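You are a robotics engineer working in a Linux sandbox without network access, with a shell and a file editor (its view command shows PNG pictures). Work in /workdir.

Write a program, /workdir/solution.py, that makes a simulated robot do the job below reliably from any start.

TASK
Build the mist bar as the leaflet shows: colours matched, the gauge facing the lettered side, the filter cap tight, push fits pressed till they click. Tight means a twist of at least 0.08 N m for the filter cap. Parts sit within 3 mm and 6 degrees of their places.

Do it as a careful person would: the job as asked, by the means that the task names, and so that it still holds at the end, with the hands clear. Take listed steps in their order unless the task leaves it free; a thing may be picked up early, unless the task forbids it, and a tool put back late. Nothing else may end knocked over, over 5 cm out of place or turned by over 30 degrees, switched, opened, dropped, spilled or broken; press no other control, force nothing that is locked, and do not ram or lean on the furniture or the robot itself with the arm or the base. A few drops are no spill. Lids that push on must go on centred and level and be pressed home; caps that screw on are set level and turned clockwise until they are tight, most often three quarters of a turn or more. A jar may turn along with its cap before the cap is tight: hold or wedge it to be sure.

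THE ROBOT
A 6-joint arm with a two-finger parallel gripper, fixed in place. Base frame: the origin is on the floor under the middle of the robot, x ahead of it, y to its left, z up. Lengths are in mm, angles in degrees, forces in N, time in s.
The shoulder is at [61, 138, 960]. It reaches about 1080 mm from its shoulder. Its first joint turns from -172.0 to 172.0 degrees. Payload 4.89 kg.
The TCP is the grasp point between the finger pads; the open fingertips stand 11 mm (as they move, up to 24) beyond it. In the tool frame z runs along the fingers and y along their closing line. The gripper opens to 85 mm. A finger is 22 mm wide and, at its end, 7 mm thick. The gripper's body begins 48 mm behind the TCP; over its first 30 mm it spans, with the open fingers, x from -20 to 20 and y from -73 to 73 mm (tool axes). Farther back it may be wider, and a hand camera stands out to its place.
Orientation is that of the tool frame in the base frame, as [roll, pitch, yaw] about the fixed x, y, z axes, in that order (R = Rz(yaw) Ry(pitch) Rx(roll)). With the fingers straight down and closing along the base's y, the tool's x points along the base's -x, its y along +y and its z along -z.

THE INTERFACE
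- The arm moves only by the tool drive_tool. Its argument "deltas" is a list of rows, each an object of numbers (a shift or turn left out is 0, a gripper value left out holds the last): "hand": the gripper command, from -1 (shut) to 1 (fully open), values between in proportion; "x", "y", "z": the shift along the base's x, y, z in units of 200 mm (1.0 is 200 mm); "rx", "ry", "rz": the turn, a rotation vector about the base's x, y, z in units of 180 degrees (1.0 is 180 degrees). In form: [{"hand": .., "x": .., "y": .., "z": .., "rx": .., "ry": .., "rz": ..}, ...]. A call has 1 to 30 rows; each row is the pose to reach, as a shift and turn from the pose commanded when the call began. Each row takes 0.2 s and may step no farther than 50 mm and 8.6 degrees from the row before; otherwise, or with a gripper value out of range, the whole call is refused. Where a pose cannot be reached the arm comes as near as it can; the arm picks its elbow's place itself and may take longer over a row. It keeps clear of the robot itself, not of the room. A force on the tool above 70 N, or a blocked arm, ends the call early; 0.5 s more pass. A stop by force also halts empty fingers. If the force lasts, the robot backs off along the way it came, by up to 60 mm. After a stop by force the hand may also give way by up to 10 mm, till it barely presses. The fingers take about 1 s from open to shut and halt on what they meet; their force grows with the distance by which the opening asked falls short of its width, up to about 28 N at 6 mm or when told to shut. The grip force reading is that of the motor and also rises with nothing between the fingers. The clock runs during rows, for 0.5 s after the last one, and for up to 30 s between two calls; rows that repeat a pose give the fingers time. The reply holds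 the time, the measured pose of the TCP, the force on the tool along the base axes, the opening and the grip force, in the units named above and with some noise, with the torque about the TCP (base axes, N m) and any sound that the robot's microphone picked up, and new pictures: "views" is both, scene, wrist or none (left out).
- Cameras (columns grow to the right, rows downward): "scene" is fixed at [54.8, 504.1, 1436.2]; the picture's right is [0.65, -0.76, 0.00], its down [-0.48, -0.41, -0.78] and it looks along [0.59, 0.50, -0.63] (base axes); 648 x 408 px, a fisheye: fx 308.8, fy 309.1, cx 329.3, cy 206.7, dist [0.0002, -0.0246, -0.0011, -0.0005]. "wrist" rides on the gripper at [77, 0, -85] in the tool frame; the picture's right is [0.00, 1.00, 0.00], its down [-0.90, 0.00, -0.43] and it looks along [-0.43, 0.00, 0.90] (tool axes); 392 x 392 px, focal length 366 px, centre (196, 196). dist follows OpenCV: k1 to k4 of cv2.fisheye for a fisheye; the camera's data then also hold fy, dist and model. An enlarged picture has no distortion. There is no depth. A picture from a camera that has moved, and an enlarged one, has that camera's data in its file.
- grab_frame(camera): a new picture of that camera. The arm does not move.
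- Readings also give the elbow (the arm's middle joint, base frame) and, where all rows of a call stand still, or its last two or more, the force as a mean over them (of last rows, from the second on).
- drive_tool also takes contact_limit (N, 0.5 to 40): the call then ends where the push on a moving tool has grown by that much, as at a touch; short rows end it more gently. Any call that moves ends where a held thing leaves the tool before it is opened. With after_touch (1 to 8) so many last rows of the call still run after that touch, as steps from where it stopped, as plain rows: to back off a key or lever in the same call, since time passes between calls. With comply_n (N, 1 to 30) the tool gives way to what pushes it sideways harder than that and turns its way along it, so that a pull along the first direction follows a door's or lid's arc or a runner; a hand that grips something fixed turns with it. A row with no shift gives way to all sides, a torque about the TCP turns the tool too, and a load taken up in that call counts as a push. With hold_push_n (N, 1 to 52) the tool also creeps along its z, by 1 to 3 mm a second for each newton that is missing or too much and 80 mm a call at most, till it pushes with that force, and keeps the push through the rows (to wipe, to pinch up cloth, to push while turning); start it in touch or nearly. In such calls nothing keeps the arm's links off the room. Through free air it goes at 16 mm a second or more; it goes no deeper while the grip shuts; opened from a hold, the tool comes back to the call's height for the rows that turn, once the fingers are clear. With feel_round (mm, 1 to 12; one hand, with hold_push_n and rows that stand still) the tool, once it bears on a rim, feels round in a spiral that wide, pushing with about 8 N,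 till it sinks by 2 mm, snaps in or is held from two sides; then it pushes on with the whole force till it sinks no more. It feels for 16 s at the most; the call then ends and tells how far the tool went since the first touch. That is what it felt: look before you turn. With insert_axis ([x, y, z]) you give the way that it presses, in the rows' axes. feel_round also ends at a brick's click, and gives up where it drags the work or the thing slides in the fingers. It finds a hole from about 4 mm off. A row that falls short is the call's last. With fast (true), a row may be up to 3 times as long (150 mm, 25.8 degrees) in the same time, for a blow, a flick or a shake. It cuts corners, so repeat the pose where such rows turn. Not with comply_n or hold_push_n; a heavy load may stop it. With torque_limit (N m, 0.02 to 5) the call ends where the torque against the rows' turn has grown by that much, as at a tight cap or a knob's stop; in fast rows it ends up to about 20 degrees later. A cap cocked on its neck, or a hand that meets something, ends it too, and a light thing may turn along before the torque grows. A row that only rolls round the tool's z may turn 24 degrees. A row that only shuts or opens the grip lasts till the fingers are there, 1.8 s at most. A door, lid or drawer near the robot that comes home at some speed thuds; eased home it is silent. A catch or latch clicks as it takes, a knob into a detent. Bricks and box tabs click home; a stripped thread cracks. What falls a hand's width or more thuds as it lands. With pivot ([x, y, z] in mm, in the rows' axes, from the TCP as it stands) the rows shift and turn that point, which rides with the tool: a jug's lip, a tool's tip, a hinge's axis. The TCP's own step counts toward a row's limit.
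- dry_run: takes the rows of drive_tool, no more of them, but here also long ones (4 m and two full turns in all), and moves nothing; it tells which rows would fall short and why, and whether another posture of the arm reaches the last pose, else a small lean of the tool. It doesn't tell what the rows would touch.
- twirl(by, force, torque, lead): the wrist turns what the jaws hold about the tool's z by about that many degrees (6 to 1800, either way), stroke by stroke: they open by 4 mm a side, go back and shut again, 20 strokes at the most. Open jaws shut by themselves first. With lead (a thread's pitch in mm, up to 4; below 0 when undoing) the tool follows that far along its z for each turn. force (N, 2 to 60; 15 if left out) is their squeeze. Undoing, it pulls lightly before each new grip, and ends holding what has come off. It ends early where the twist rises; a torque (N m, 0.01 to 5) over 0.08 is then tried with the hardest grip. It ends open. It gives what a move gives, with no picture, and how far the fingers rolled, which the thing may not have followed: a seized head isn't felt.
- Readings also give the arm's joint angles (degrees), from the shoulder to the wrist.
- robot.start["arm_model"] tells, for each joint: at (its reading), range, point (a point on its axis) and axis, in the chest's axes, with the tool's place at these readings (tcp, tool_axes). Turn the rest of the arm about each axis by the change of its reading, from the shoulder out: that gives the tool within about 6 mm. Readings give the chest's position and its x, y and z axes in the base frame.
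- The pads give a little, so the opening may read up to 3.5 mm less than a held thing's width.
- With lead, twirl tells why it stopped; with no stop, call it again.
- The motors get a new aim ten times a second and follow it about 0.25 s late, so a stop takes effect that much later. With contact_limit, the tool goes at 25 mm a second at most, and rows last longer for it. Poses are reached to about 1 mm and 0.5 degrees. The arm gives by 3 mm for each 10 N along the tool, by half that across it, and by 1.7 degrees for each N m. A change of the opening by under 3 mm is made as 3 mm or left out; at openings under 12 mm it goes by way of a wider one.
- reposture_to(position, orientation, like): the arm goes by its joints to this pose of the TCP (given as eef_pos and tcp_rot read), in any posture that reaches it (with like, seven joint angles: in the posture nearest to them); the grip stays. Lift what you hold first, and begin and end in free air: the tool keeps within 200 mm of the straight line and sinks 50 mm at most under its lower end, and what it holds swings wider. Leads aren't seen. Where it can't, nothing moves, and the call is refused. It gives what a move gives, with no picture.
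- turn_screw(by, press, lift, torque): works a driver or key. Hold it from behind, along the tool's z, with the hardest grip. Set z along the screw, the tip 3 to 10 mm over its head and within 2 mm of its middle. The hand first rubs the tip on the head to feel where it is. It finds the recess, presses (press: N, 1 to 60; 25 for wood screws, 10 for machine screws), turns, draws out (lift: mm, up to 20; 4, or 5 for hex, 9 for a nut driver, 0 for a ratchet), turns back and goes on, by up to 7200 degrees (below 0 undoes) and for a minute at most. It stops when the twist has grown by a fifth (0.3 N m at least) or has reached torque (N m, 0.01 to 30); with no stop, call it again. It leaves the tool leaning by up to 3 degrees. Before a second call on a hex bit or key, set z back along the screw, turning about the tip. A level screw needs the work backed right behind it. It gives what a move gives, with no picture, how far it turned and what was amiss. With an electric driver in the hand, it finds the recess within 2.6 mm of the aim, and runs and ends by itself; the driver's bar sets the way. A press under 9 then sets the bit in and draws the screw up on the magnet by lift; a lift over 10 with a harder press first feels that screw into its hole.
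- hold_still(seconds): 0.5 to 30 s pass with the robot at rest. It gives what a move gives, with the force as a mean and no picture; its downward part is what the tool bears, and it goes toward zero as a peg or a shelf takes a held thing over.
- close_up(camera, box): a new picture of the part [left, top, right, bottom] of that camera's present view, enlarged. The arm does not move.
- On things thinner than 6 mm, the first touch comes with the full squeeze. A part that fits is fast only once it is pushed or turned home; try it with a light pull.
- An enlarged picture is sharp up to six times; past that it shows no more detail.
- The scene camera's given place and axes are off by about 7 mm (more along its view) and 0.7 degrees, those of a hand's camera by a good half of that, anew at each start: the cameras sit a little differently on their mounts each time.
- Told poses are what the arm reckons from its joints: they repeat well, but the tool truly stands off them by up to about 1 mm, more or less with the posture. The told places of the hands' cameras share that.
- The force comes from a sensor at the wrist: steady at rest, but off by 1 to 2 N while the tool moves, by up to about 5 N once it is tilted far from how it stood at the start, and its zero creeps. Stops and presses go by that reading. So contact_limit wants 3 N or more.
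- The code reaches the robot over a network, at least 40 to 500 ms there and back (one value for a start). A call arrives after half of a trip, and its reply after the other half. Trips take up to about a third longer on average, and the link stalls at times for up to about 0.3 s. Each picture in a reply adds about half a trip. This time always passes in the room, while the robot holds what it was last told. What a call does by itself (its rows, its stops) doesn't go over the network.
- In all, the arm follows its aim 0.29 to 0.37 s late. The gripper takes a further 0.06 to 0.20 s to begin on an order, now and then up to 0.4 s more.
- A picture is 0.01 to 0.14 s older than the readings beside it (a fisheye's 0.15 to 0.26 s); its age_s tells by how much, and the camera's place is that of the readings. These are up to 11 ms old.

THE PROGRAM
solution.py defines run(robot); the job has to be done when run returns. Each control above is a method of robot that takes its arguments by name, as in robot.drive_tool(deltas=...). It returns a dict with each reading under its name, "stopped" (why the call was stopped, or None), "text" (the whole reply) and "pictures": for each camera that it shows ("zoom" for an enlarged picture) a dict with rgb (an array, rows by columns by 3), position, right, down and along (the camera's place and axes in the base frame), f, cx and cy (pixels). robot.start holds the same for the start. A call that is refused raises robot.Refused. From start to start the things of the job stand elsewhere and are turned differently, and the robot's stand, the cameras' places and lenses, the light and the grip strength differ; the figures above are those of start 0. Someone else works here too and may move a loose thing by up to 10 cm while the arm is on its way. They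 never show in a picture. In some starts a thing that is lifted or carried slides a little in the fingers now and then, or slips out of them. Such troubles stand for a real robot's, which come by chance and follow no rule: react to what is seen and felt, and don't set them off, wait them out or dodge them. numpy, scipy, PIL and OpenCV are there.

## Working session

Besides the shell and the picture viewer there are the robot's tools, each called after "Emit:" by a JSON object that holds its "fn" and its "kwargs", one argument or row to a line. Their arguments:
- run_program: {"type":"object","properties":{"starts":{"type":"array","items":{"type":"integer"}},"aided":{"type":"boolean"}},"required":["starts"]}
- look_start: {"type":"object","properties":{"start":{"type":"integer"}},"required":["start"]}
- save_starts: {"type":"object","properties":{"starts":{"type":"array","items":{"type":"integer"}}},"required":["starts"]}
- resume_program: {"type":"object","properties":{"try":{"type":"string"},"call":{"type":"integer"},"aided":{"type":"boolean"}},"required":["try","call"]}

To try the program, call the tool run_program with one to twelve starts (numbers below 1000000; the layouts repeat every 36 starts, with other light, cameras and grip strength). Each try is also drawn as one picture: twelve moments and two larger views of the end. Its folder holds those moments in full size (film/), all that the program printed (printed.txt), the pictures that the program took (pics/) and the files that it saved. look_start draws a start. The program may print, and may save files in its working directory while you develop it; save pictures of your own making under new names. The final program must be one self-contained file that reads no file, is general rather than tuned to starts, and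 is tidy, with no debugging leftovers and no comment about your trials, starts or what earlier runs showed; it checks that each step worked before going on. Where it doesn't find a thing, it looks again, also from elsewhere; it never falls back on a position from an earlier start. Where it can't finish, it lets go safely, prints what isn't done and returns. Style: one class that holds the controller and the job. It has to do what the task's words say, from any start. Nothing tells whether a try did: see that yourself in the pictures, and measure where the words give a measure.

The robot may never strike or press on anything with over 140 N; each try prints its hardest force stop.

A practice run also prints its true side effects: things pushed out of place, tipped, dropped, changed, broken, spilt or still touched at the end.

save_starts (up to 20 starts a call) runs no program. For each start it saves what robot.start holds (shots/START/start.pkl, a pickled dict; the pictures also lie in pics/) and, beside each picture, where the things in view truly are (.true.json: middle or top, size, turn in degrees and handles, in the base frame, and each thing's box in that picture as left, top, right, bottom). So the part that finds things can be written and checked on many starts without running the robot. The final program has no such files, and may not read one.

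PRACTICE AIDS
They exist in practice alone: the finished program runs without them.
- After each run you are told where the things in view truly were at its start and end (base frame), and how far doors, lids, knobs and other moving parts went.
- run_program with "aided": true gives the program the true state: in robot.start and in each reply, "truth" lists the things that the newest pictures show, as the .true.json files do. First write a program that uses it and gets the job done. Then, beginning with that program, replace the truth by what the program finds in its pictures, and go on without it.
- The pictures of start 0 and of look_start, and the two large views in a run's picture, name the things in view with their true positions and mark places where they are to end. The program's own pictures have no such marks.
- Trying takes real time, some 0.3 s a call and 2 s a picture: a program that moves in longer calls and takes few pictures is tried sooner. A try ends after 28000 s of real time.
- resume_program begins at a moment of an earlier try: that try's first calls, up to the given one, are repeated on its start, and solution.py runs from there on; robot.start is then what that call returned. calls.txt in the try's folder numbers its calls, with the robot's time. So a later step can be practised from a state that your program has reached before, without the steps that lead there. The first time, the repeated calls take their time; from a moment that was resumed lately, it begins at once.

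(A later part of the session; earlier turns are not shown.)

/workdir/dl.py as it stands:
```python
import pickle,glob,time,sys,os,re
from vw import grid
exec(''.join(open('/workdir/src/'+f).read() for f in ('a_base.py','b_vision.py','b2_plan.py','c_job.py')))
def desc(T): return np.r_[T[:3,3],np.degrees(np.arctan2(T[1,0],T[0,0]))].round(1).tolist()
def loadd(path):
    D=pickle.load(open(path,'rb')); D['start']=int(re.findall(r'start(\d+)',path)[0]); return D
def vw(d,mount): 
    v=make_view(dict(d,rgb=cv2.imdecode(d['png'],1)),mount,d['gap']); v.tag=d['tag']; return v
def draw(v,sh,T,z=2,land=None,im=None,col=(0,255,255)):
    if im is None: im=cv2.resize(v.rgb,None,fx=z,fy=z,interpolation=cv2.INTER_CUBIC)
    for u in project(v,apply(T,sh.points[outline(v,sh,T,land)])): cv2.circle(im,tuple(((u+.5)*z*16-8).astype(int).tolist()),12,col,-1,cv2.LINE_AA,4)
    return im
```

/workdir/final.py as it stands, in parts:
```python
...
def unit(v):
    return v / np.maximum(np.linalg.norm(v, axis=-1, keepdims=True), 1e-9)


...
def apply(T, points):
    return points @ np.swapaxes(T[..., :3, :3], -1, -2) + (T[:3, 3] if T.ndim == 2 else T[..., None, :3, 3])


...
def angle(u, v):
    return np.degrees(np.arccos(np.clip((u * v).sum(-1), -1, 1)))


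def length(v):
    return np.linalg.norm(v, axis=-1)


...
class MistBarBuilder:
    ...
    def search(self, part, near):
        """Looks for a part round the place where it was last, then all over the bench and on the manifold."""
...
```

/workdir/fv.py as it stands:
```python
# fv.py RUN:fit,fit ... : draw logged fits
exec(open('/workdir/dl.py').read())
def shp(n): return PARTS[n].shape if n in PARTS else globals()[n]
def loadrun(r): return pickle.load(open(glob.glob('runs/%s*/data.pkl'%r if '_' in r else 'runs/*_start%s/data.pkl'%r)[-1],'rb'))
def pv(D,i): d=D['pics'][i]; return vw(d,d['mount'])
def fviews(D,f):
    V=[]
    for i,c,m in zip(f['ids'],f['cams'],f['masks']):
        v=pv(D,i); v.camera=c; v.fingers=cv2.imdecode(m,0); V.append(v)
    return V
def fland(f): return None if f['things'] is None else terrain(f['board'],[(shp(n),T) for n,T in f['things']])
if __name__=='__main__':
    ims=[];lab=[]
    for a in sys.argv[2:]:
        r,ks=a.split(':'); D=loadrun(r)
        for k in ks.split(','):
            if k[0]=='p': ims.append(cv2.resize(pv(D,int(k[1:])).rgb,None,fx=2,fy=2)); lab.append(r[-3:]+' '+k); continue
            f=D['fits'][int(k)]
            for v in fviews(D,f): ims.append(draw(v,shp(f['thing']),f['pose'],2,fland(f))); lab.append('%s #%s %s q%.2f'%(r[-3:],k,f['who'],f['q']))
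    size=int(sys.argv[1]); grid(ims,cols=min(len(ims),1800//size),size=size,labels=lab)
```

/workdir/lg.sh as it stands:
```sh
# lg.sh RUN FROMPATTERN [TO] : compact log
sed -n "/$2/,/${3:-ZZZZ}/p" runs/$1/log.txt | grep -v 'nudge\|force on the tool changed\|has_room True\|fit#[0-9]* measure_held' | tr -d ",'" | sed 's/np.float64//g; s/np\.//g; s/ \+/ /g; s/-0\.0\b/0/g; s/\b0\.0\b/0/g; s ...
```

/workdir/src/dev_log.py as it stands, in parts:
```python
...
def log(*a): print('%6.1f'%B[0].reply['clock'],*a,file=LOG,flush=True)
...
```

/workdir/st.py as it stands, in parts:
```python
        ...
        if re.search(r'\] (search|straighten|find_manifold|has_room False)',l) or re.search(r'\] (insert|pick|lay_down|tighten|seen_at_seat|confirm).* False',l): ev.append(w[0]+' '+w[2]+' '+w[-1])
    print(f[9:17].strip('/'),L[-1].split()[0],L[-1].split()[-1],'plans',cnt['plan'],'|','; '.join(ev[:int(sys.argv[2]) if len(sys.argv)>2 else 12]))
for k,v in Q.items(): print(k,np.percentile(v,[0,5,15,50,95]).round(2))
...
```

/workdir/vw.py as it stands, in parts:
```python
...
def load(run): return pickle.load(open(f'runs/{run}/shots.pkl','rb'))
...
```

Emit:
{"fn": "run_program", "kwargs": {
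  "starts": [3024,3025,3030,3031,3033,3035,3036,3039,3040,3041]
}}

```text
start 3024: the program ran to its end; ended at 977 s after 390 calls; force stops 0; side effects: none; picture: runs/028_start3024/film.png
truly, at the start (base frame, mm): mist bar manifold middle [592.0, 446.0, 760.0], turned -43.0 degrees; riser pipe middle [790.0, 276.0, 739.0], turned -54.0 degrees; mist nozzle middle [593.0, 320.0, 741.0], turned -97.0 degrees; riser pipe middle [779.0, 235.0, 763.0], turned -43.0 degrees; mist nozzle middle [916.0, 184.0, 729.0], turned -88.0 degrees; riser pipe middle [822.0, 194.0, 769.0], turned -43.0 degrees; mist nozzle middle [656.0, 141.0, 730.0], turned 119.0 degrees; filter cap middle [261.0, 532.0, 742.0], turned 116.0 degrees; valve wheel middle [456.0, 342.0, 738.0], turned 133.0 degrees; pressure gauge middle [302.0, 601.0, 741.0], turned 122.0 degrees; mist bar board middle [603.0, 450.0, 732.0], turned -43.0 degrees
truly, at the end (base frame, mm): mist bar manifold middle [593.0, 446.0, 760.0], turned -44.0 degrees; riser pipe middle [579.0, 459.0, 782.0], turned -15.0 degrees; mist nozzle middle [579.0, 459.0, 811.0], turned 118.0 degrees; riser pipe middle [615.0, 425.0, 788.0], turned -43.0 degrees; mist nozzle middle [615.0, 425.0, 823.0], turned -116.0 degrees; riser pipe middle [651.0, 390.0, 794.0], turned -32.0 degrees; mist nozzle middle [651.0, 390.0, 835.0], turned 17.0 degrees; filter cap middle [506.0, 528.0, 786.0], turned 97.0 degrees; valve wheel middle [543.0, 494.0, 789.0], turned 47.0 degrees; pressure gauge middle [687.0, 356.0, 788.0], turned -43.0 degrees; mist bar board middle [603.0, 450.0, 732.0], turned -43.0 degrees
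The mist bar is built.
final leans [0.4, 0.8, 0.6]

start 3025: the program ran to its end; ended at 1202 s after 419 calls; force stops 0; side effects: none; picture: runs/028_start3025/film.png
truly, at the start (base frame, mm): mist bar manifold middle [598.0, 546.0, 760.0], turned -43.0 degrees; filter cartridge middle [291.0, 743.0, 754.0], turned -117.0 degrees; riser pipe middle [754.0, 321.0, 739.0], turned -78.0 degrees; mist nozzle middle [678.0, 219.0, 730.0], turned -175.0 degrees; riser pipe middle [788.0, 338.0, 763.0], turned -43.0 degrees; mist nozzle middle [684.0, 303.0, 742.0], turned 18.0 degrees; riser pipe middle [832.0, 297.0, 769.0], turned -43.0 degrees; mist nozzle middle [747.0, 266.0, 742.0], turned -23.0 degrees; filter cap middle [323.0, 572.0, 741.0], turned 21.0 degrees; valve wheel middle [457.0, 518.0, 743.0], turned 147.0 degrees; pressure gauge middle [448.0, 683.0, 741.0], turned -52.0 degrees
truly, at the end (base frame, mm): mist bar manifold middle [598.0, 546.0, 760.0], turned -42.0 degrees; riser pipe middle [584.0, 559.0, 782.0], turned -97.0 degrees; mist nozzle middle [584.0, 559.0, 811.0], turned 19.0 degrees; riser pipe middle [621.0, 525.0, 788.0], turned -18.0 degrees; mist nozzle middle [621.0, 525.0, 823.0], turned -137.0 degrees; riser pipe middle [657.0, 491.0, 794.0], turned -40.0 degrees; mist nozzle middle [657.0, 491.0, 835.0], turned -64.0 degrees; filter cap middle [510.0, 626.0, 786.0], turned 28.0 degrees; valve wheel middle [547.0, 592.0, 789.0], turned 93.0 degrees; pressure gauge middle [694.0, 458.0, 788.0], turned -42.0 degrees; mist bar board middle [609.0, 550.0, 732.0], turned -43.0 degrees
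truly, parts that move: saucers drawer slides from 0 (shut) to 270 (open) mm: 0 at the start, 0 to 0 on the way, 0 at the end
The mist bar is built.
final leans [0.2, 0.4, 0.5]

start 3030: the program ran to its end; ended at 1176 s after 438 calls; force stops 0; side effects: none; picture: runs/028_start3030/film.png
truly, at the start (base frame, mm): mist bar manifold middle [583.0, 423.0, 760.0], turned -45.0 degrees; filter cartridge middle [470.0, 587.0, 754.0], turned -158.0 degrees; riser pipe middle [806.0, 232.0, 739.0], turned -143.0 degrees; mist nozzle middle [636.0, 126.0, 729.0], turned -131.0 degrees; riser pipe middle [762.0, 206.0, 763.0], turned -45.0 degrees; mist nozzle middle [848.0, 292.0, 742.0], turned 115.0 degrees; riser pipe middle [805.0, 163.0, 769.0], turned -45.0 degrees; mist nozzle middle [785.0, 122.0, 742.0], turned 111.0 degrees; filter cap middle [596.0, 568.0, 747.0], turned 54.0 degrees; valve wheel middle [521.0, 352.0, 743.0], turned -82.0 degrees; pressure gauge middle [373.0, 428.0, 741.0], turned 110.0 degrees
truly, at the end (base frame, mm): mist bar manifold middle [582.0, 423.0, 760.0], turned -45.0 degrees; riser pipe middle [569.0, 437.0, 782.0], turned -130.0 degrees; mist nozzle middle [569.0, 437.0, 811.0], turned -2.0 degrees; riser pipe middle [604.0, 401.0, 788.0], turned -19.0 degrees; mist nozzle middle [604.0, 401.0, 823.0], turned 175.0 degrees; riser pipe middle [639.0, 365.0, 794.0], turned -22.0 degrees; mist nozzle middle [639.0, 366.0, 835.0], turned 102.0 degrees; filter cap middle [498.0, 508.0, 786.0], turned 30.0 degrees; valve wheel middle [533.0, 472.0, 789.0], turned -135.0 degrees; pressure gauge middle [674.0, 330.0, 788.0], turned -46.0 degrees; mist bar board middle [594.0, 426.0, 732.0],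 turned -45.0 degrees
The mist bar is built.
final leans [0.7, 0.8, 2.0]

start 3031: the program ran to its end; ended at 1234 s after 455 calls; force stops 0; side effects: none; picture: runs/028_start3031/film.png
truly, at the start (base frame, mm): mist bar manifold middle [635.0, 621.0, 760.0], turned -44.0 degrees; filter cartridge middle [524.0, 486.0, 728.0], turned 136.0 degrees; riser pipe middle [870.0, 398.0, 739.0], turned -162.0 degrees; mist nozzle middle [597.0, 380.0, 729.0], turned 152.0 degrees; riser pipe middle [818.0, 407.0, 763.0], turned -44.0 degrees; mist nozzle middle [753.0, 297.0, 741.0], turned -86.0 degrees; riser pipe middle [861.0, 365.0, 769.0], turned -44.0 degrees; mist nozzle middle [484.0, 505.0, 729.0], turned 167.0 degrees; filter cap middle [388.0, 826.0, 747.0], turned -113.0 degrees; valve wheel middle [695.0, 700.0, 743.0], turned -105.0 degrees; pressure gauge middle [532.0, 810.0, 741.0], turned 82.0 degrees
truly, at the end (base frame, mm): mist bar manifold middle [635.0, 621.0, 760.0], turned -44.0 degrees; riser pipe middle [621.0, 635.0, 782.0], turned -60.0 degrees; mist nozzle middle [621.0, 635.0, 811.0], turned 144.0 degrees; riser pipe middle [657.0, 600.0, 788.0], turned -6.0 degrees; mist nozzle middle [657.0, 600.0, 823.0], turned 119.0 degrees; riser pipe middle [693.0, 565.0, 794.0], turned -21.0 degrees; mist nozzle middle [693.0, 565.0, 835.0], turned -41.0 degrees; filter cap middle [549.0, 704.0, 786.0], turned -113.0 degrees; valve wheel middle [585.0, 670.0, 789.0], turned -179.0 degrees; pressure gauge middle [729.0, 530.0, 788.0], turned -45.0 degrees; mist bar board middle [646.0, 624.0, 732.0], turned -44.0 degrees
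truly, parts that move: saucers drawer slides from 0 (shut) to 270 (open) mm: 0 at the start, 0 to 0 on the way, 0 at the end
The mist bar is built.
final leans [0.8, 1.0, 0.3]

start 3033: the program ran to its end; ended at 1153 s after 425 calls; force stops 0; side effects: none; picture: runs/028_start3033/film.png
truly, at the start (base frame, mm): mist bar manifold middle [644.0, 439.0, 760.0], turned 139.0 degrees; riser pipe middle [851.0, 222.0, 763.0], turned -46.0 degrees; mist nozzle middle [645.0, 293.0, 741.0], turned 53.0 degrees; riser pipe middle [892.0, 179.0, 769.0], turned -46.0 degrees; filter cap middle [645.0, 611.0, 747.0], turned 158.0 degrees; valve wheel middle [531.0, 385.0, 743.0], turned 11.0 degrees; pressure gauge middle [571.0, 685.0, 741.0], turned 151.0 degrees
truly, at the end (base frame, mm): mist bar manifold middle [644.0, 439.0, 760.0], turned 139.0 degrees; riser pipe middle [658.0, 426.0, 782.0], turned -172.0 degrees; mist nozzle middle [658.0, 426.0, 811.0], turned -155.0 degrees; riser pipe middle [621.0, 459.0, 788.0], turned -32.0 degrees; mist nozzle middle [621.0, 458.0, 823.0], turned -144.0 degrees; riser pipe middle [583.0, 491.0, 794.0], turned -15.0 degrees; mist nozzle middle [583.0, 492.0, 835.0], turned 77.0 degrees; filter cap middle [734.0, 360.0, 786.0], turned 135.0 degrees; valve wheel middle [696.0, 393.0, 789.0], turned -41.0 degrees; pressure gauge middle [546.0, 524.0, 788.0], turned 139.0 degrees; mist bar board middle [687.0, 446.0, 732.0], turned -46.0 degrees
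truly, parts that move: saucers drawer slides from 0 (shut) to 270 (open) mm: 0 at the start, 0 to 0 on the way, 0 at the end
The mist bar is built.
final leans [0.4, 0.8, 0.4]

start 3035: the program ran to its end; ended at 1209 s after 419 calls; force stops 0; side effects: none; picture: runs/028_start3035/film.png
truly, at the start (base frame, mm): mist bar manifold middle [627.0, 459.0, 760.0], turned -45.0 degrees; filter cartridge middle [349.0, 645.0, 754.0], turned 74.0 degrees; riser pipe middle [743.0, 275.0, 739.0], turned -44.0 degrees; mist nozzle middle [795.0, 453.0, 741.0], turned -97.0 degrees; riser pipe middle [808.0, 243.0, 763.0], turned -45.0 degrees; mist nozzle middle [459.0, 378.0, 729.0], turned -81.0 degrees; mist nozzle middle [585.0, 263.0, 729.0], turned -139.0 degrees; filter cap middle [558.0, 692.0, 747.0], turned 11.0 degrees; valve wheel middle [723.0, 649.0, 731.0], turned 162.0 degrees; pressure gauge middle [479.0, 506.0, 741.0], turned -9.0 degrees; mist bar board middle [638.0, 462.0, 732.0], turned -45.0 degrees
truly, at the end (base frame, mm): mist bar manifold middle [627.0, 458.0, 760.0], turned -45.0 degrees; riser pipe middle [613.0, 472.0, 782.0], turned -176.0 degrees; mist nozzle middle [613.0, 472.0, 811.0], turned -48.0 degrees; riser pipe middle [649.0, 437.0, 788.0], turned -41.0 degrees; mist nozzle middle [649.0, 437.0, 823.0], turned -150.0 degrees; riser pipe middle [684.0, 402.0, 794.0], turned -32.0 degrees; mist nozzle middle [684.0, 402.0, 836.0], turned -74.0 degrees; filter cap middle [542.0, 542.0, 786.0], turned 16.0 degrees; valve wheel middle [578.0, 507.0, 789.0], turned 90.0 degrees; pressure gauge middle [720.0, 367.0, 788.0], turned -44.0 degrees; mist bar board middle [638.0, 462.0, 732.0],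 turned -45.0 degrees
truly, parts that move: saucers drawer slides from 0 (shut) to 270 (open) mm: 0 at the start, 0 to 0 on the way, 0 at the end
The mist bar is built.
final leans [0.8, 1.2, 0.8]

start 3036: the program ran to its end; ended at 1223 s after 475 calls; force stops 0; side effects: none; picture: runs/028_start3036/film.png
truly, at the start (base frame, mm): mist bar manifold middle [676.0, 533.0, 760.0], turned -52.0 degrees; filter cartridge middle [525.0, 691.0, 754.0], turned -155.0 degrees; riser pipe middle [874.0, 335.0, 739.0], turned 118.0 degrees; mist nozzle middle [563.0, 358.0, 729.0], turned 152.0 degrees; riser pipe middle [847.0, 289.0, 763.0], turned -47.0 degrees; mist nozzle middle [865.0, 432.0, 741.0], turned 180.0 degrees; riser pipe middle [887.0, 245.0, 769.0], turned -47.0 degrees; mist nozzle middle [659.0, 422.0, 741.0], turned 88.0 degrees; filter cap middle [520.0, 753.0, 747.0], turned -172.0 degrees; valve wheel middle [639.0, 736.0, 743.0], turned -82.0 degrees; pressure gauge middle [430.0, 758.0, 741.0], turned -174.0 degrees
truly, at the end (base frame, mm): mist bar manifold middle [676.0, 533.0, 760.0], turned -52.0 degrees; riser pipe middle [664.0, 548.0, 782.0], turned -137.0 degrees; mist nozzle middle [664.0, 548.0, 811.0], turned 120.0 degrees; riser pipe middle [695.0, 509.0, 788.0], turned -14.0 degrees; mist nozzle middle [695.0, 509.0, 823.0], turned -129.0 degrees; riser pipe middle [726.0, 470.0, 794.0], turned -20.0 degrees; mist nozzle middle [726.0, 470.0, 835.0], turned -148.0 degrees; filter cap middle [602.0, 627.0, 786.0], turned 173.0 degrees; valve wheel middle [633.0, 588.0, 789.0], turned -142.0 degrees; pressure gauge middle [757.0, 430.0, 788.0], turned -52.0 degrees; mist bar board middle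 [686.0, 515.0, 732.0], turned -47.0 degrees
truly, parts that move: saucers drawer slides from 0 (shut) to 270 (open) mm: 0 at the start, 0 to 0 on the way, 0 at the end
The mist bar is built.
final leans [0.7, 0.2, 0.5]

start 3039: the program ran to its end; ended at 1092 s after 427 calls; force stops 0; side effects: none; picture: runs/028_start3039/film.png
truly, at the start (base frame, mm): mist bar manifold middle [520.0, 505.0, 760.0], turned 138.0 degrees; filter cartridge middle [312.0, 544.0, 754.0], turned 82.0 degrees; riser pipe middle [717.0, 298.0, 763.0], turned -46.0 degrees; mist nozzle middle [366.0, 549.0, 742.0], turned 87.0 degrees; riser pipe middle [759.0, 255.0, 769.0], turned -46.0 degrees; filter cap middle [353.0, 646.0, 747.0], turned 32.0 degrees; valve wheel middle [547.0, 710.0, 743.0], turned -145.0 degrees; pressure gauge middle [224.0, 595.0, 732.0], turned -45.0 degrees
truly, at the end (base frame, mm): mist bar manifold middle [520.0, 503.0, 760.0], turned 138.0 degrees; riser pipe middle [535.0, 490.0, 782.0], turned 88.0 degrees; mist nozzle middle [535.0, 490.0, 811.0], turned -148.0 degrees; riser pipe middle [497.0, 523.0, 788.0], turned -33.0 degrees; mist nozzle middle [497.0, 523.0, 823.0], turned -128.0 degrees; riser pipe middle [460.0, 557.0, 794.0], turned -15.0 degrees; mist nozzle middle [460.0, 557.0, 835.0], turned -177.0 degrees; filter cap middle [609.0, 423.0, 786.0], turned -26.0 degrees; valve wheel middle [572.0, 457.0, 789.0], turned 138.0 degrees; pressure gauge middle [423.0, 590.0, 788.0], turned 137.0 degrees; mist bar board middle [550.0, 520.0, 732.0], turned -46.0 degrees
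The mist bar is built.
final leans [0.5, 0.1, 0.4]

start 3040: the program ran to its end; ended at 993 s after 392 calls; force stops 0; side effects: none; picture: runs/028_start3040/film.png
truly, at the start (base frame, mm): mist bar manifold middle [513.0, 490.0, 760.0], turned -46.0 degrees; filter cartridge middle [250.0, 645.0, 754.0], turned -12.0 degrees; riser pipe middle [693.0, 313.0, 739.0], turned 118.0 degrees; riser pipe middle [690.0, 271.0, 763.0], turned -46.0 degrees; mist nozzle middle [769.0, 456.0, 741.0], turned 132.0 degrees; riser pipe middle [732.0, 228.0, 769.0], turned -46.0 degrees; mist nozzle middle [560.0, 260.0, 741.0], turned 31.0 degrees; filter cap middle [544.0, 623.0, 747.0], turned 70.0 degrees; valve wheel middle [415.0, 359.0, 732.0], turned 55.0 degrees; pressure gauge middle [497.0, 682.0, 741.0], turned -34.0 degrees; mist bar board middle [524.0, 493.0, 732.0], turned -46.0 degrees
truly, at the end (base frame, mm): mist bar manifold middle [513.0, 490.0, 760.0], turned -46.0 degrees; riser pipe middle [499.0, 504.0, 782.0], turned -102.0 degrees; mist nozzle middle [500.0, 504.0, 811.0], turned -105.0 degrees; riser pipe middle [534.0, 468.0, 788.0], turned -35.0 degrees; mist nozzle middle [534.0, 468.0, 823.0], turned -133.0 degrees; riser pipe middle [569.0, 432.0, 794.0], turned -20.0 degrees; mist nozzle middle [569.0, 432.0, 835.0], turned -90.0 degrees; filter cap middle [430.0, 575.0, 786.0], turned 79.0 degrees; valve wheel middle [465.0, 539.0, 789.0], turned 0.0 degrees; pressure gauge middle [604.0, 396.0, 788.0], turned -46.0 degrees; mist bar board middle [524.0, 493.0, 732.0], turned -46.0 degrees
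The mist bar is built.
final leans [0.8, 1.1, 2.0]

start 3041: the program ran to its end; ended at 1059 s after 400 calls; force stops 0; side effects: none; picture: runs/028_start3041/film.png
truly, at the start (base frame, mm): mist bar manifold middle [576.0, 581.0, 760.0], turned -68.0 degrees; filter cartridge middle [531.0, 383.0, 728.0], turned -44.0 degrees; riser pipe middle [728.0, 361.0, 739.0], turned -139.0 degrees; mist nozzle middle [489.0, 473.0, 741.0], turned -132.0 degrees; riser pipe middle [773.0, 349.0, 763.0], turned -45.0 degrees; mist nozzle middle [596.0, 303.0, 729.0], turned -109.0 degrees; riser pipe middle [815.0, 306.0, 769.0], turned -45.0 degrees; mist nozzle middle [670.0, 397.0, 741.0], turned -18.0 degrees; filter cap middle [414.0, 784.0, 747.0], turned 60.0 degrees; valve wheel middle [858.0, 413.0, 743.0], turned -174.0 degrees; pressure gauge middle [261.0, 675.0, 741.0], turned 141.0 degrees; mist bar board middle [603.0, 568.0, 732.0], turned -45.0 degrees
truly, at the end (base frame, mm): mist bar manifold middle [576.0, 581.0, 760.0], turned -68.0 degrees; riser pipe middle [569.0, 599.0, 782.0], turned -41.0 degrees; mist nozzle middle [569.0, 599.0, 811.0], turned -121.0 degrees; riser pipe middle [588.0, 552.0, 788.0], turned -11.0 degrees; mist nozzle middle [588.0, 552.0, 823.0], turned -156.0 degrees; riser pipe middle [607.0, 506.0, 794.0], turned -21.0 degrees; mist nozzle middle [607.0, 506.0, 835.0], turned -24.0 degrees; filter cap middle [531.0, 691.0, 786.0], turned 68.0 degrees; valve wheel middle [550.0, 645.0, 789.0], turned -113.0 degrees; pressure gauge middle [626.0, 460.0, 788.0], turned -68.0 degrees; mist bar board middle [603.0, 568.0, 732.0], turned -45.0 degrees
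truly, parts that move: saucers drawer slides from 0 (shut) to 270 (open) mm: 0 at the start, 0 to 0 on the way, 0 at the end
The mist bar is built.
final leans [0.2, 0.2, 0.2]
```

```bash
cd /workdir; sed -i 's/print(f\[9:17\]/print(f[9:18]/' st.py; python st.py 028 30 | cut -c1-700; grep -h "look_at_seat.*lean" runs/028_*/log.txt | awk '{n=$(NF-2); a[n]=a[n]" "$NF} END{for(k in a) print k, a[k]}' | cut -c1-400
```

```text
start3024 976.7 97 plans 12 | held#4 fcar 45>44 w16 q0.75>0.94 d5.8 r8; feel fcar; pick#11 fcap q0.64
start3025 1201.0 136 plans 13 | 
start3030 1175.5 139 plans 15 | pick#57 bnoz q0.00; 937.7 pick False; 955.8 search True; feel bnoz
start3031 1233.8 147 plans 14 | 339.6 ASIDE ynoz; 362.7 search True; held#23 rris 1>1 w51 q0.74>0.89 d2.7 r6; feel ynoz
start3033 1153.0 141 plans 13 | 
start3035 1208.6 150 plans 14 | pick#9 fcap q0.66; pick#23 rris q0.24; 594.7 pick False; 614.5 search True; pick#42 rnoz q0.03; 818.3 pick False; 841.2 search True
start3036 1223.0 167 plans 15 | pick#61 ggau q0.09; 957.3 pick False; 976.9 search True; held#63 ggau 0>0 w40 q0.49>0.85 d4.7 r5; held#68 ggau 0>0 w18 q0.23>0.85 d6.5 r6; feel ggau; 1129.9 insert False; feel ggau
start3039 1091.9 144 plans 12 | feel bnoz; 954.2 straighten None
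start3040 993.3 113 plans 12 | pick#15 vwhe q0.56
start3041 1058.2 105 plans 12 | held#4 fcar 45>44 w16 q0.49>0.86 d6.6 r10; feel fcar
find_bench [0.48 0.49 0.51 0.56 0.67]
calibrate [0.6  0.63 0.67 0.82 0.9 ]
get_bearings [0.16 0.21 0.33 0.55 0.62]
pick [0.   0.68 0.81 0.88 0.95]
measure_held [0.23 0.56 0.67 0.79 0.9 ]
track_manifold [0.47 0.64 0.71 0.83 0.91]
seen_at_seat [0.07 0.14 0.18 0.69 0.82]
cartridge [0, 0, 0, 0, 0, 0, 0, 2, 8, 10]
cap [0, 0, 0, 0, 0, 0, 0, 0, 0, 0]
wheel [21, 21, 22, 22, 22, 22, 23, 24, 24, 25]
riser [13, 14, 14, 14, 14, 14, 14, 14, 15, 15, 15, 15, 15, 15, 15, 16, 16, 16, 16, 17, 17, 17, 17, 17, 18, 18, 18, 18, 18, 19]
nozzle [12, 12, 12, 12, 12, 12, 12, 12, 12, 12, 12, 13, 13, 13, 13, 13, 13, 13, 13, 13, 13, 14, 14, 14, 14, 14, 14, 14, 14, 15]
gauge [0, 0, 0, 0, 0, 15, 15, 16, 18, 18, 19, 19, 19, 20, 21, 31]
gauge  0.1 0.1 0.1 0.2 0.5 0.3 0.2 0.6 0.1 0.8
cap  0.3 0.1 0.1 0.2 0.4 0.4 0.3 0.2 0.3 0.4
wheel  0.5 0.8 0.4 1.0 0.8 1.4 0.3 0.3 0.4 0.4
cartridge  0.5 0.0 1.7 0.6 2.3 2.2 2.5 0.7 3.5 1.0
riser  0.3 0.2 0.1 0.2 0.1 0.3 0.3 0.1 0.3 0.4 0.0 0.3 0.4 0.2 0.1 0.2 0.0 0.1 0.2 0.2 0.1 0.4 0.3 0.2 0.2 0.1 0.3 0.1 0.1 0.1
nozzle  0.4 0.7 0.4 0.4 0.8 0.6 1.1 0.3 0.5 0.2 0.4 0.5 0.8 1.0 2.0 0.7 0.8 2.0 0.2 1.8 0.8 0.8 1.0 0.3 0.9 1.4 0.6 0.4 0.8 0.4 1.0 1.5 0.8 0.8 1.2 0.8 0.3 0.4 0.5 0.7 0.2 0.5 0.6 0.2 4.4 0.6 0.5 0.1 0.4 1.2 1.2 2.2 0.8 1.1 2.0 0.2 0.6 0.2 0.2 0.2 0.2
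```

```bash
cd /workdir && sh lg.sh 028_start3036 'add blue nozzle' | grep -v 'fit#[0-9]* seen_at' | cut -c1-160 | head -70; grep -H "get_bearings BOARD\|calibrate (" runs/028_*/log.txt | tr -d ",'" | sed 's/runs.028_//; s/.log.txt//' | cut -c1-170
```

```text
 923.9 [365] add blue nozzle True
 923.9 [365] plan gauge tilt 0>0 w40 cost1.8/19.4 open 5656 halt [367.4 676.5 741.2 108.8 90.0]
 957.3 fit#61 pick gauge q0.09 s241 d [-0.5 -4.4 0] rot [0 0 -3.8]
 957.3 [368] pick gauge False
 976.9 rec gauge q0.86 c0.77 m2823 [407.5 712.9 740.5] tilt 89 pics [91 92]
 976.9 [375] search gauge True
 976.9 [375] plan gauge tilt 0>0 w40 cost1.9/19.6 open 5656 halt [368.9 700.6 741.2 63.8 90.0]
1008.2 fit#62 pick gauge q0.83 s242 d [0.2 0 -0.1] rot [0 0 0]
1011.5 [379] lower (-0.3 F [0.5 -0.6 -0.2] gap 55.9)
1016.3 [381] pick gauge True
1024.4 [384] measure_held (True_ #63 q0 0.49 best [1] [(0.85)] tip [-0.6 -4.3 1.8] rot [-0.2 -1.6 -5.0])
1029.5 [387] lower (2.2 F [1.0 0.1 -0.2] gap 39.6)
1029.5 [387] lay_down True
1032.5 [389] carry gauge (True left at [-298.6 -123.6 -29.6])
1032.5 [389] carry gauge (True array([396.79678668 687.08095016 740.41119599]))
1032.5 [389] plan gauge tilt 51>38 w40 cost1.8/13.7 open 5656 port
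1048.2 fit#64 pick gauge q0.85 s231 d [-0.6 0.6 -0.1] rot [0 0 0]
1051.6 [393] lower (0 F [-0.4 -0.4 -1.1] gap 56.4)
1055.8 [395] pick gauge True
1064.0 [398] measure_held (True_ #65 q0 0.87 best [9] [(0.88)] tip [-0.2 0 0.2] rot [-0.1 0 -0.2])
1064.0 fit#66 track_manifold q0.78 s380 d [0.3 -0.4 0] rot [0 0 -0.1]
1069.0 [402] lower (-0.4 F [1.0 -0.6 0.6] gap 40.0)
1069.0 [402] ease_in -0.4
1069.0 [402] insert gauge True
1069.0 [402] fit_in gauge True
1072.4 [404] carry gauge (True left at [124.9 0.2 20.7])
1072.4 [404] carry gauge (True array([755.93548012 430.23055354 790.6269025 ]))
1072.4 [404] plan gauge tilt 0>0 w18 cost1.4/5.7 open 3434 final
1079.0 fit#67 pick gauge q0.81 s146 d [0.5 -0.3 0] rot [0 0 -0.3]
1083.1 [408] lower (0.4 F [1.1 -1.8 0.5] gap 34.3)
1087.0 [410] pick gauge True
1096.4 [413] measure_held (True_ #68 q0 0.23 best [5] [(0.85)] tip [-3.4 -0.2 5.5] rot [0.1 -5.7 0.1])
1096.4 fit#69 track_manifold q0.72 s157 d [0 -0.6 0] rot [0 0 0.2]
1100.8 [417] lower (13.3 F [0.1 0.4 0.8] gap 18.0)
1104.8 [420] ease_in 13.3
1104.8 call 421 drive_tool e: FEEL the tool went since the first touch: [-1.8 0.8 -0.1]
1125.8 [424] ease_in 13.3
1129.9 [427] insert gauge False
1133.6 [430] measure_held (True_ #70 q0 0.70 best [2] [(0.75)] tip [-0.8 -0.1 -0.5] rot [-0.1 -0.7 -0.2])
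1133.6 fit#71 track_manifold q0.72 s155 d [0.6 0.2 0] rot [0 0 0.2]
1138.2 [434] lower (13.7 F [-0.1 0.2 1.3] gap 18.0)
1140.9 [436] ease_in 13.6
1140.9 call 437 drive_tool [24.3 52.7 0 61.9 118.2 95.5 -104.0]|elbow: [365.0 146.0 1218.3]|joints allow a turn about the tools z of: [280.0
1152.9 [442] ease_in 5.4
1161.0 call 449 drive_tool heard: snap F [4.3 -1.3 30.7] gap 18.0
1162.4 [449] ease_in 3.8
1166.4 [452] insert gauge True
1166.4 [452] fit_in gauge True
1170.6 [454] carry gauge (True left at [123.1 -0.7 16.3])
1170.6 [454] carry gauge (True array([755.23761926 431.09396747 786.29714801]))
1183.5 fit#72 track_manifold q0.69 s666 d [-0.2 0.2 -0.1] rot [0 0 -0.2]
1183.5 [459] look_at_seat gauge lean 0.2
1183.5 [459] confirm gauge True
1183.5 [459] add gauge True
1199.2 fit#91 track_manifold q0.85 s979 d [0.1 0.4 0.2] rot [0 0 0]
1199.2 [465] look_at_seat red nozzle lean 0.7
1211.1 fit#94 track_manifold q0.89 s1046 d [0 -0.1 0] rot [0 0 0]
1211.1 [470] look_at_seat yellow nozzle lean 0.2
1223.0 fit#97 track_manifold q0.87 s856 d [0.1 0 -0.4] rot [0 0 0]
1223.0 [475] look_at_seat blue nozzle lean 0.5
1223.0 end cpu 167
start3024:  70.2 [25] calibrate (True [597.1 442.7 770.0 -43.5 0.0] [-2.2 0.6 -0.9] [-0.2 0.38 -0.13])
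start3024: 100.8   fit#2 get_bearings BOARD q0.55 shown 5134 d [-3.4 3.0 -0.0] rot [-0.0 0.1 0.1]
start3025:  76.3 [25] calibrate (True [602.6 542.9 771.2 -42.7 0.0] [0.3 -0.1 -1.6] [0.51 0.18 0.08])
start3025: 116.8   fit#2 get_bearings BOARD q0.59 shown 6091 d [-7.5 -3.1 -0.0] rot [-0.0 0.1 0.6]
start3030:  75.6 [25] calibrate (True [587.8 419.4 770.1 -47.1 0.0] [0.5 1.0 3.6] [0.52 -0.39 1.45])
start3030: 109.3   fit#2 get_bearings BOARD q0.16 shown 6157 d [-1.8 -5.6 -0.0] rot [0.0 0.0 0.1]
start3031:  71.2 [25] calibrate (True [639.7 617.9 770.4 -45.4 0.0] [0.8 0.3 -5.7] [-0.38 -0.05 1.14])
start3031: 113.3   fit#2 get_bearings BOARD q0.27 shown 5256 d [-4.9 2.5 -0.0] rot [-0.0 0.0 -0.4]
start3033:  74.8 [25] calibrate (True [639.7 442.8 770.0 138.7 0.0] [-1.7 -1.3 3.1] [-0.34 0.01 0.32])
start3033: 112.7   fit#2 get_bearings BOARD q0.54 shown 4470 d [1.6 1.2 -0.0] rot [-0.0 0.0 0.1]
start3035:  73.6 [25] calibrate (True [631.3 454.8 769.8 -44.8 0.0] [2.7 -0.6 8.8] [0.03 0.13 -0.16])
start3035: 112.9   fit#2 get_bearings BOARD q0.61 shown 4468 d [-1.0 4.6 -0.0] rot [-0.0 0.0 -0.1]
start3036:  67.7 [25] calibrate (True [678.9 528.4 770.0 -51.9 0.0] [-2.3 1.0 4.6] [0.52 0.21 0.0])
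start3036: 104.2   fit#2 get_bearings BOARD q0.54 shown 5887 d [-2.3 -3.4 -0.0] rot [-0.0 0.0 0.1]
start3039:  86.3 [29] calibrate (True [515.6 508.3 770.1 137.7 0.0] [3.8 1.6 -2.0] [-0.6 -0.05 0.46])
start3039: 116.5   fit#2 get_bearings BOARD q0.43 shown 4856 d [2.6 6.5 -0.0] rot [-0.0 0.1 0.5]
start3040:  69.2 [25] calibrate (True [517.9 486.4 770.3 -46.0 0.0] [-3.3 -0.7 7.4] [0.28 -0.37 -0.02])
start3040:  99.9   fit#2 get_bearings BOARD q0.63 shown 5458 d [5.4 -6.3 -0.0] rot [-0.0 0.0 -0.3]
start3041:  71.2 [25] calibrate (True [579.3 575.3 770.2 -68.0 0.0] [1.3 3.4 0.1] [0.05 -0.46 0.41])
start3041: 107.0   fit#2 get_bearings BOARD q0.55 shown 4606 d [3.8 -0.1 -0.0] rot [-0.1 0.1 -0.2]
```

```bash
cd /workdir && for r in 3024 3041; do sh lg.sh 028_start$r 'plan filter cartridge' 'add filter cartridge' | cut -c1-160; done; python fv.py 450 028_start3024:3,4 028_start3041:3,4 028_start3036:63,68,69,70
```

```text
 248.9 [86] plan filter cartridge tilt 45>44 w16 cost3.2/9.5 open 3232 final
 263.2 fit#3 pick filter cartridge q0.90 s130 d [-0.3 -0.3 0] rot [0 0 0]
 266.5 [91] lower (-0.8 F [-0.4 1.3 1.0] gap 31.7)
 270.6 [93] pick filter cartridge True
 276.3 [95] measure_held (True_ #4 q0 0.75 best [4] [(0.94)] tip [3.6 0.2 4.6] rot [-0.5 8.2 -0.4])
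 276.3 fit#5 track_manifold q0.74 s185 d [-0.2 -0.1 -0.1] rot [0 0 0.1]
 279.1 [98] measure_held (True_ #6 q0 0.69 best [1] [(0.95)] tip [0 -0.3 0.2] rot [0.6 0.3 0.4])
 279.1 fit#7 track_manifold q0.68 s278 d [0 -0.1 -0.1] rot [0 0 -0.1]
 283.5 [102] lower (13.8 F [-0.3 0.2 0.7] gap 15.5)
 286.1 [104] ease_in 13.6
 286.1 call 105 drive_tool [35.3 57.9 0 50.2 74.1 81.4 11.5]|elbow: [350.1 214.0 1185.9]|joints allow a turn about the tools z of: [160.0 -1
 295.7 [105] ease_in -0.4
 295.7 [105] insert filter cartridge True
 295.7 [105] fit_in filter cartridge True
 298.5 [107] carry filter cartridge (True left at [-126.8 -4.1 14.1])
 298.5 [107] carry filter cartridge (True array([502.10320507 526.85207466 783.98742197]))
 307.5 fit#8 track_manifold q0.75 s979 d [0 0 -0.3] rot [0 0 0]
 307.5 fit#9 seen_at_seat filter cartridge q0.52 s118 d [0.2 0.1 0.3] rot [-0.2 0.1 -1.5]
 307.5 fit#10 seen_at_seat filter cartridge q0.54 s118 d [0.3 0.1 -5.6] rot [-0.2 -0.4 -1.4]
 307.5 [111] look_at_seat filter cartridge lean 0.5
 307.5 [111] confirm filter cartridge True
 307.5 [111] add filter cartridge True
 270.6 [91] plan filter cartridge tilt 45>44 w16 cost3.2/9.6 open 3232 final
 281.2 fit#3 pick filter cartridge q0.88 s130 d [-0.2 0 0] rot [0 0 -0.1]
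 284.9 [95] lower (0.3 F [-1.6 0.2 -0.3] gap 32.4)
 289.0 [97] pick filter cartridge True
 295.2 [99] measure_held (True_ #4 q0 0.49 best [8] [(0.86)] tip [5.6 0.1 3.4] rot [-0.1 9.8 -0.1])
 295.2 fit#5 track_manifold q0.59 s123 d [0.4 0.2 0] rot [0 0 0.3]
 298.5 [102] measure_held (True_ #6 q0 0.71 best [2] [(0.91)] tip [-0.6 0.4 1.1] rot [-0.6 0.3 -0.4])
 298.5 fit#7 track_manifold q0.60 s248 d [-0.2 -0.5 0] rot [0 0 -0.2]
 303.6 [106] lower (13.9 F [0.1 0.7 0.8] gap 15.7)
 306.5 [108] ease_in 13.7
 306.5 call 109 drive_tool [37.5 64.8 0 41.0 90.6 62.0 59.4]|elbow: [360.9 239.0 1140.9]|joints allow a turn about the tools z of: [110.0 -2
 317.7 [109] ease_in -8.5
 317.7 [109] insert filter cartridge True
 317.7 [109] fit_in filter cartridge True
 321.0 [111] carry filter cartridge (True left at [-127.2 -1.0 5.5])
 321.0 [111] carry filter cartridge (True array([530.6762687 692.4714111 775.73610315]))
 336.1 fit#8 track_manifold q0.76 s932 d [-0.2 0.2 -0.1] rot [0 0 -0.1]
 336.1 fit#9 seen_at_seat filter cartridge q0.72 s117 d [0.6 -0.1 -0.3] rot [0.8 0.6 -0.9]
 336.1 fit#10 seen_at_seat filter cartridge q0.46 s141 d [-0.4 0.9 -0.6] rot [-2.1 -4.4 2.0]
 336.1 [116] look_at_seat filter cartridge lean 1.0
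 336.1 [116] confirm filter cartridge True
 336.1 [116] add filter cartridge True
```

View /workdir/tmp/a.png

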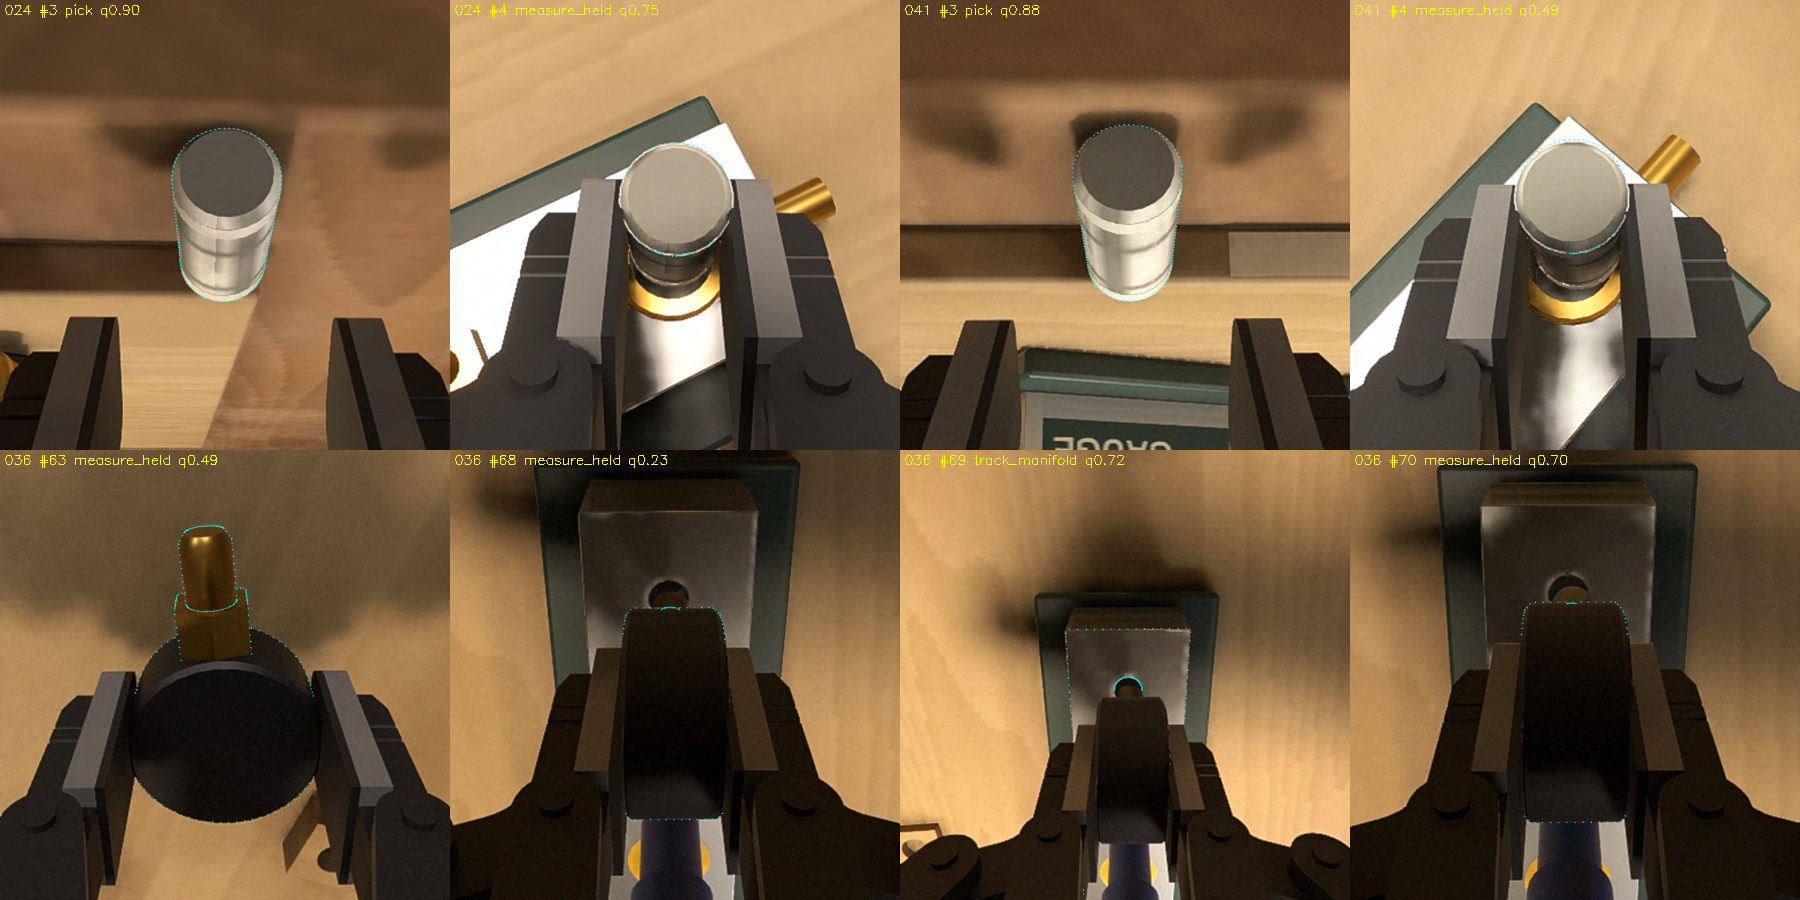

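```bash
cd /workdir && cat > t36.py <<'E'
exec(open('/workdir/fv.py').read().split("if __name__")[0])
import collections
A=collections.defaultdict(list)
for r in sorted(sum([glob.glob('runs/%s_*'%a) for a in sys.argv[1:]],[])):
    try: D=pickle.load(open(r+'/data.pkl','rb'))
    except Exception: continue
    k=None
    for l in open(r+'/log.txt'):
        m=re.search(r'\] plan (.*?) tilt (\d+)>(\d+) w(\d+).* (final|port|halt)',l)
        if m: part=m[1].split()[-1]+(m[4] if 'gauge' in m[1] else ''); first=True; k=None; tl=m[3]
        m=re.search(r"measure_held .*'#(\d+)'",l)
        if m and k is None: k=int(m[1])
        m=re.search(r'\] ease_in ([-\d.]+)',l)
        if m and first:
            first=False; f=D['fits'][k]; th=shp(f['thing']); a=angle(unit(f['cams'][0][:3,3]-apply(f['start'],th.centre)),f['start'][:3,2]); 
            d=length((f['pose']-f['start'])[:3,3]); A[part,int(round(a/7)*7)].append('%s%.0f'%('*'*(float(m[1])>7),d))
for k in sorted(A): print(k,len(A[k]),' '.join(sorted(A[k])))
E
python t36.py 019 020 021 025 028 | cut -c1-220
```

```text
('cap', 7) 1 1
('cap', 21) 5 1 1 1 1 2
('cap', 28) 1 1
('cap', 35) 15 0 0 0 1 1 1 1 1 1 1 1 1 1 1 1
('cap', 42) 26 0 0 0 0 0 0 0 0 0 0 1 1 1 1 1 1 1 1 1 1 1 1 1 1 2 3
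('cartridge', 7) 1 *5
('cartridge', 14) 4 *6 *7 0 1
('cartridge', 35) 37 0 0 0 0 0 0 0 0 0 0 0 0 0 1 1 1 1 1 1 1 1 1 1 1 1 1 1 1 1 1 1 1 1 1 2 2 2
('cartridge', 42) 1 1
('cartridge', 49) 3 0 1 1
('cartridge', 84) 2 1 1
('cartridge', 147) 1 2
('gauge18', 35) 23 *6 *7 *7 0 0 0 0 1 1 1 1 1 1 1 1 1 1 1 1 1 1 1 2
('gauge18', 49) 1 *3
('gauge40', 0) 1 1
('gauge40', 7) 7 0 0 0 0 1 1 1
('gauge40', 21) 1 1
('gauge40', 63) 2 1 1
('gauge40', 70) 5 0 0 1 2 3
('gauge40', 77) 15 *2 0 1 1 1 1 1 1 1 1 1 2 2 3 5
('gauge40', 84) 11 *0 1 1 1 1 1 1 1 1 2 4
('gauge40', 91) 4 *1 1 1 1
('gauge40', 98) 2 1 1
('nozzle', 0) 6 0 0 1 1 1 2
('nozzle', 7) 12 *2 0 0 0 0 1 1 1 1 1 2 2
('nozzle', 14) 14 0 0 0 0 1 1 1 1 1 1 1 1 1 2
('nozzle', 21) 7 0 0 1 1 1 1 1
('nozzle', 28) 4 0 0 1 1
('nozzle', 70) 2 0 1
('nozzle', 77) 52 *1 0 0 0 0 0 0 0 0 1 1 1 1 1 1 1 1 1 1 1 1 1 1 1 1 1 1 1 1 1 1 1 1 1 1 1 1 1 1 1 1 1 1 1 1 1 1 1 1 1 2 2
('nozzle', 84) 17 0 0 0 1 1 1 1 1 1 1 1 1 1 1 1 1 2
('nozzle', 91) 13 0 0 0 1 1 1 1 1 1 1 1 1 1
('nozzle', 98) 17 *2 *2 *2 *3 *3 *4 *4 *4 *5 0 1 1 1 1 1 2 2
('riser', 0) 1 0
('riser', 7) 2 0 0
('riser', 14) 10 *6 0 0 1 1 1 1 1 1 2
('riser', 21) 33 0 0 0 0 0 0 0 0 0 0 0 0 0 0 0 0 0 1 1 1 1 1 1 1 1 1 1 1 1 1 1 1 1
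('riser', 28) 1 1
('riser', 35) 49 0 0 0 0 0 0 0 0 0 0 0 0 0 0 0 0 0 0 0 0 0 0 0 0 0 0 0 0 1 1 1 1 1 1 1 1 1 1 1 1 1 1 1 1 1 1 1 1 2
('riser', 42) 1 1
('riser', 49) 19 0 0 0 0 0 0 0 0 1 1 1 1 1 1 1 1 1 2 2
('riser', 63) 5 1 1 1 1 1
('riser', 70) 5 0 0 1 1 1
('riser', 77) 2 0 1
('riser', 84) 13 *1 *2 1 1 1 1 1 1 1 2 2 2 2
('riser', 91) 3 1 1 1
('wheel', 7) 1 1
('wheel', 14) 2 0 1
('wheel', 35) 23 0 0 0 0 0 0 0 0 0 0 1 1 1 1 1 1 1 1 1 1 1 1 2
('wheel', 42) 4 0 0 1 1
('wheel', 49) 14 0 0 0 0 1 1 1 1 1 1 1 1 2 2
('wheel', 56) 1 1
('wheel', 63) 3 0 0 1
```

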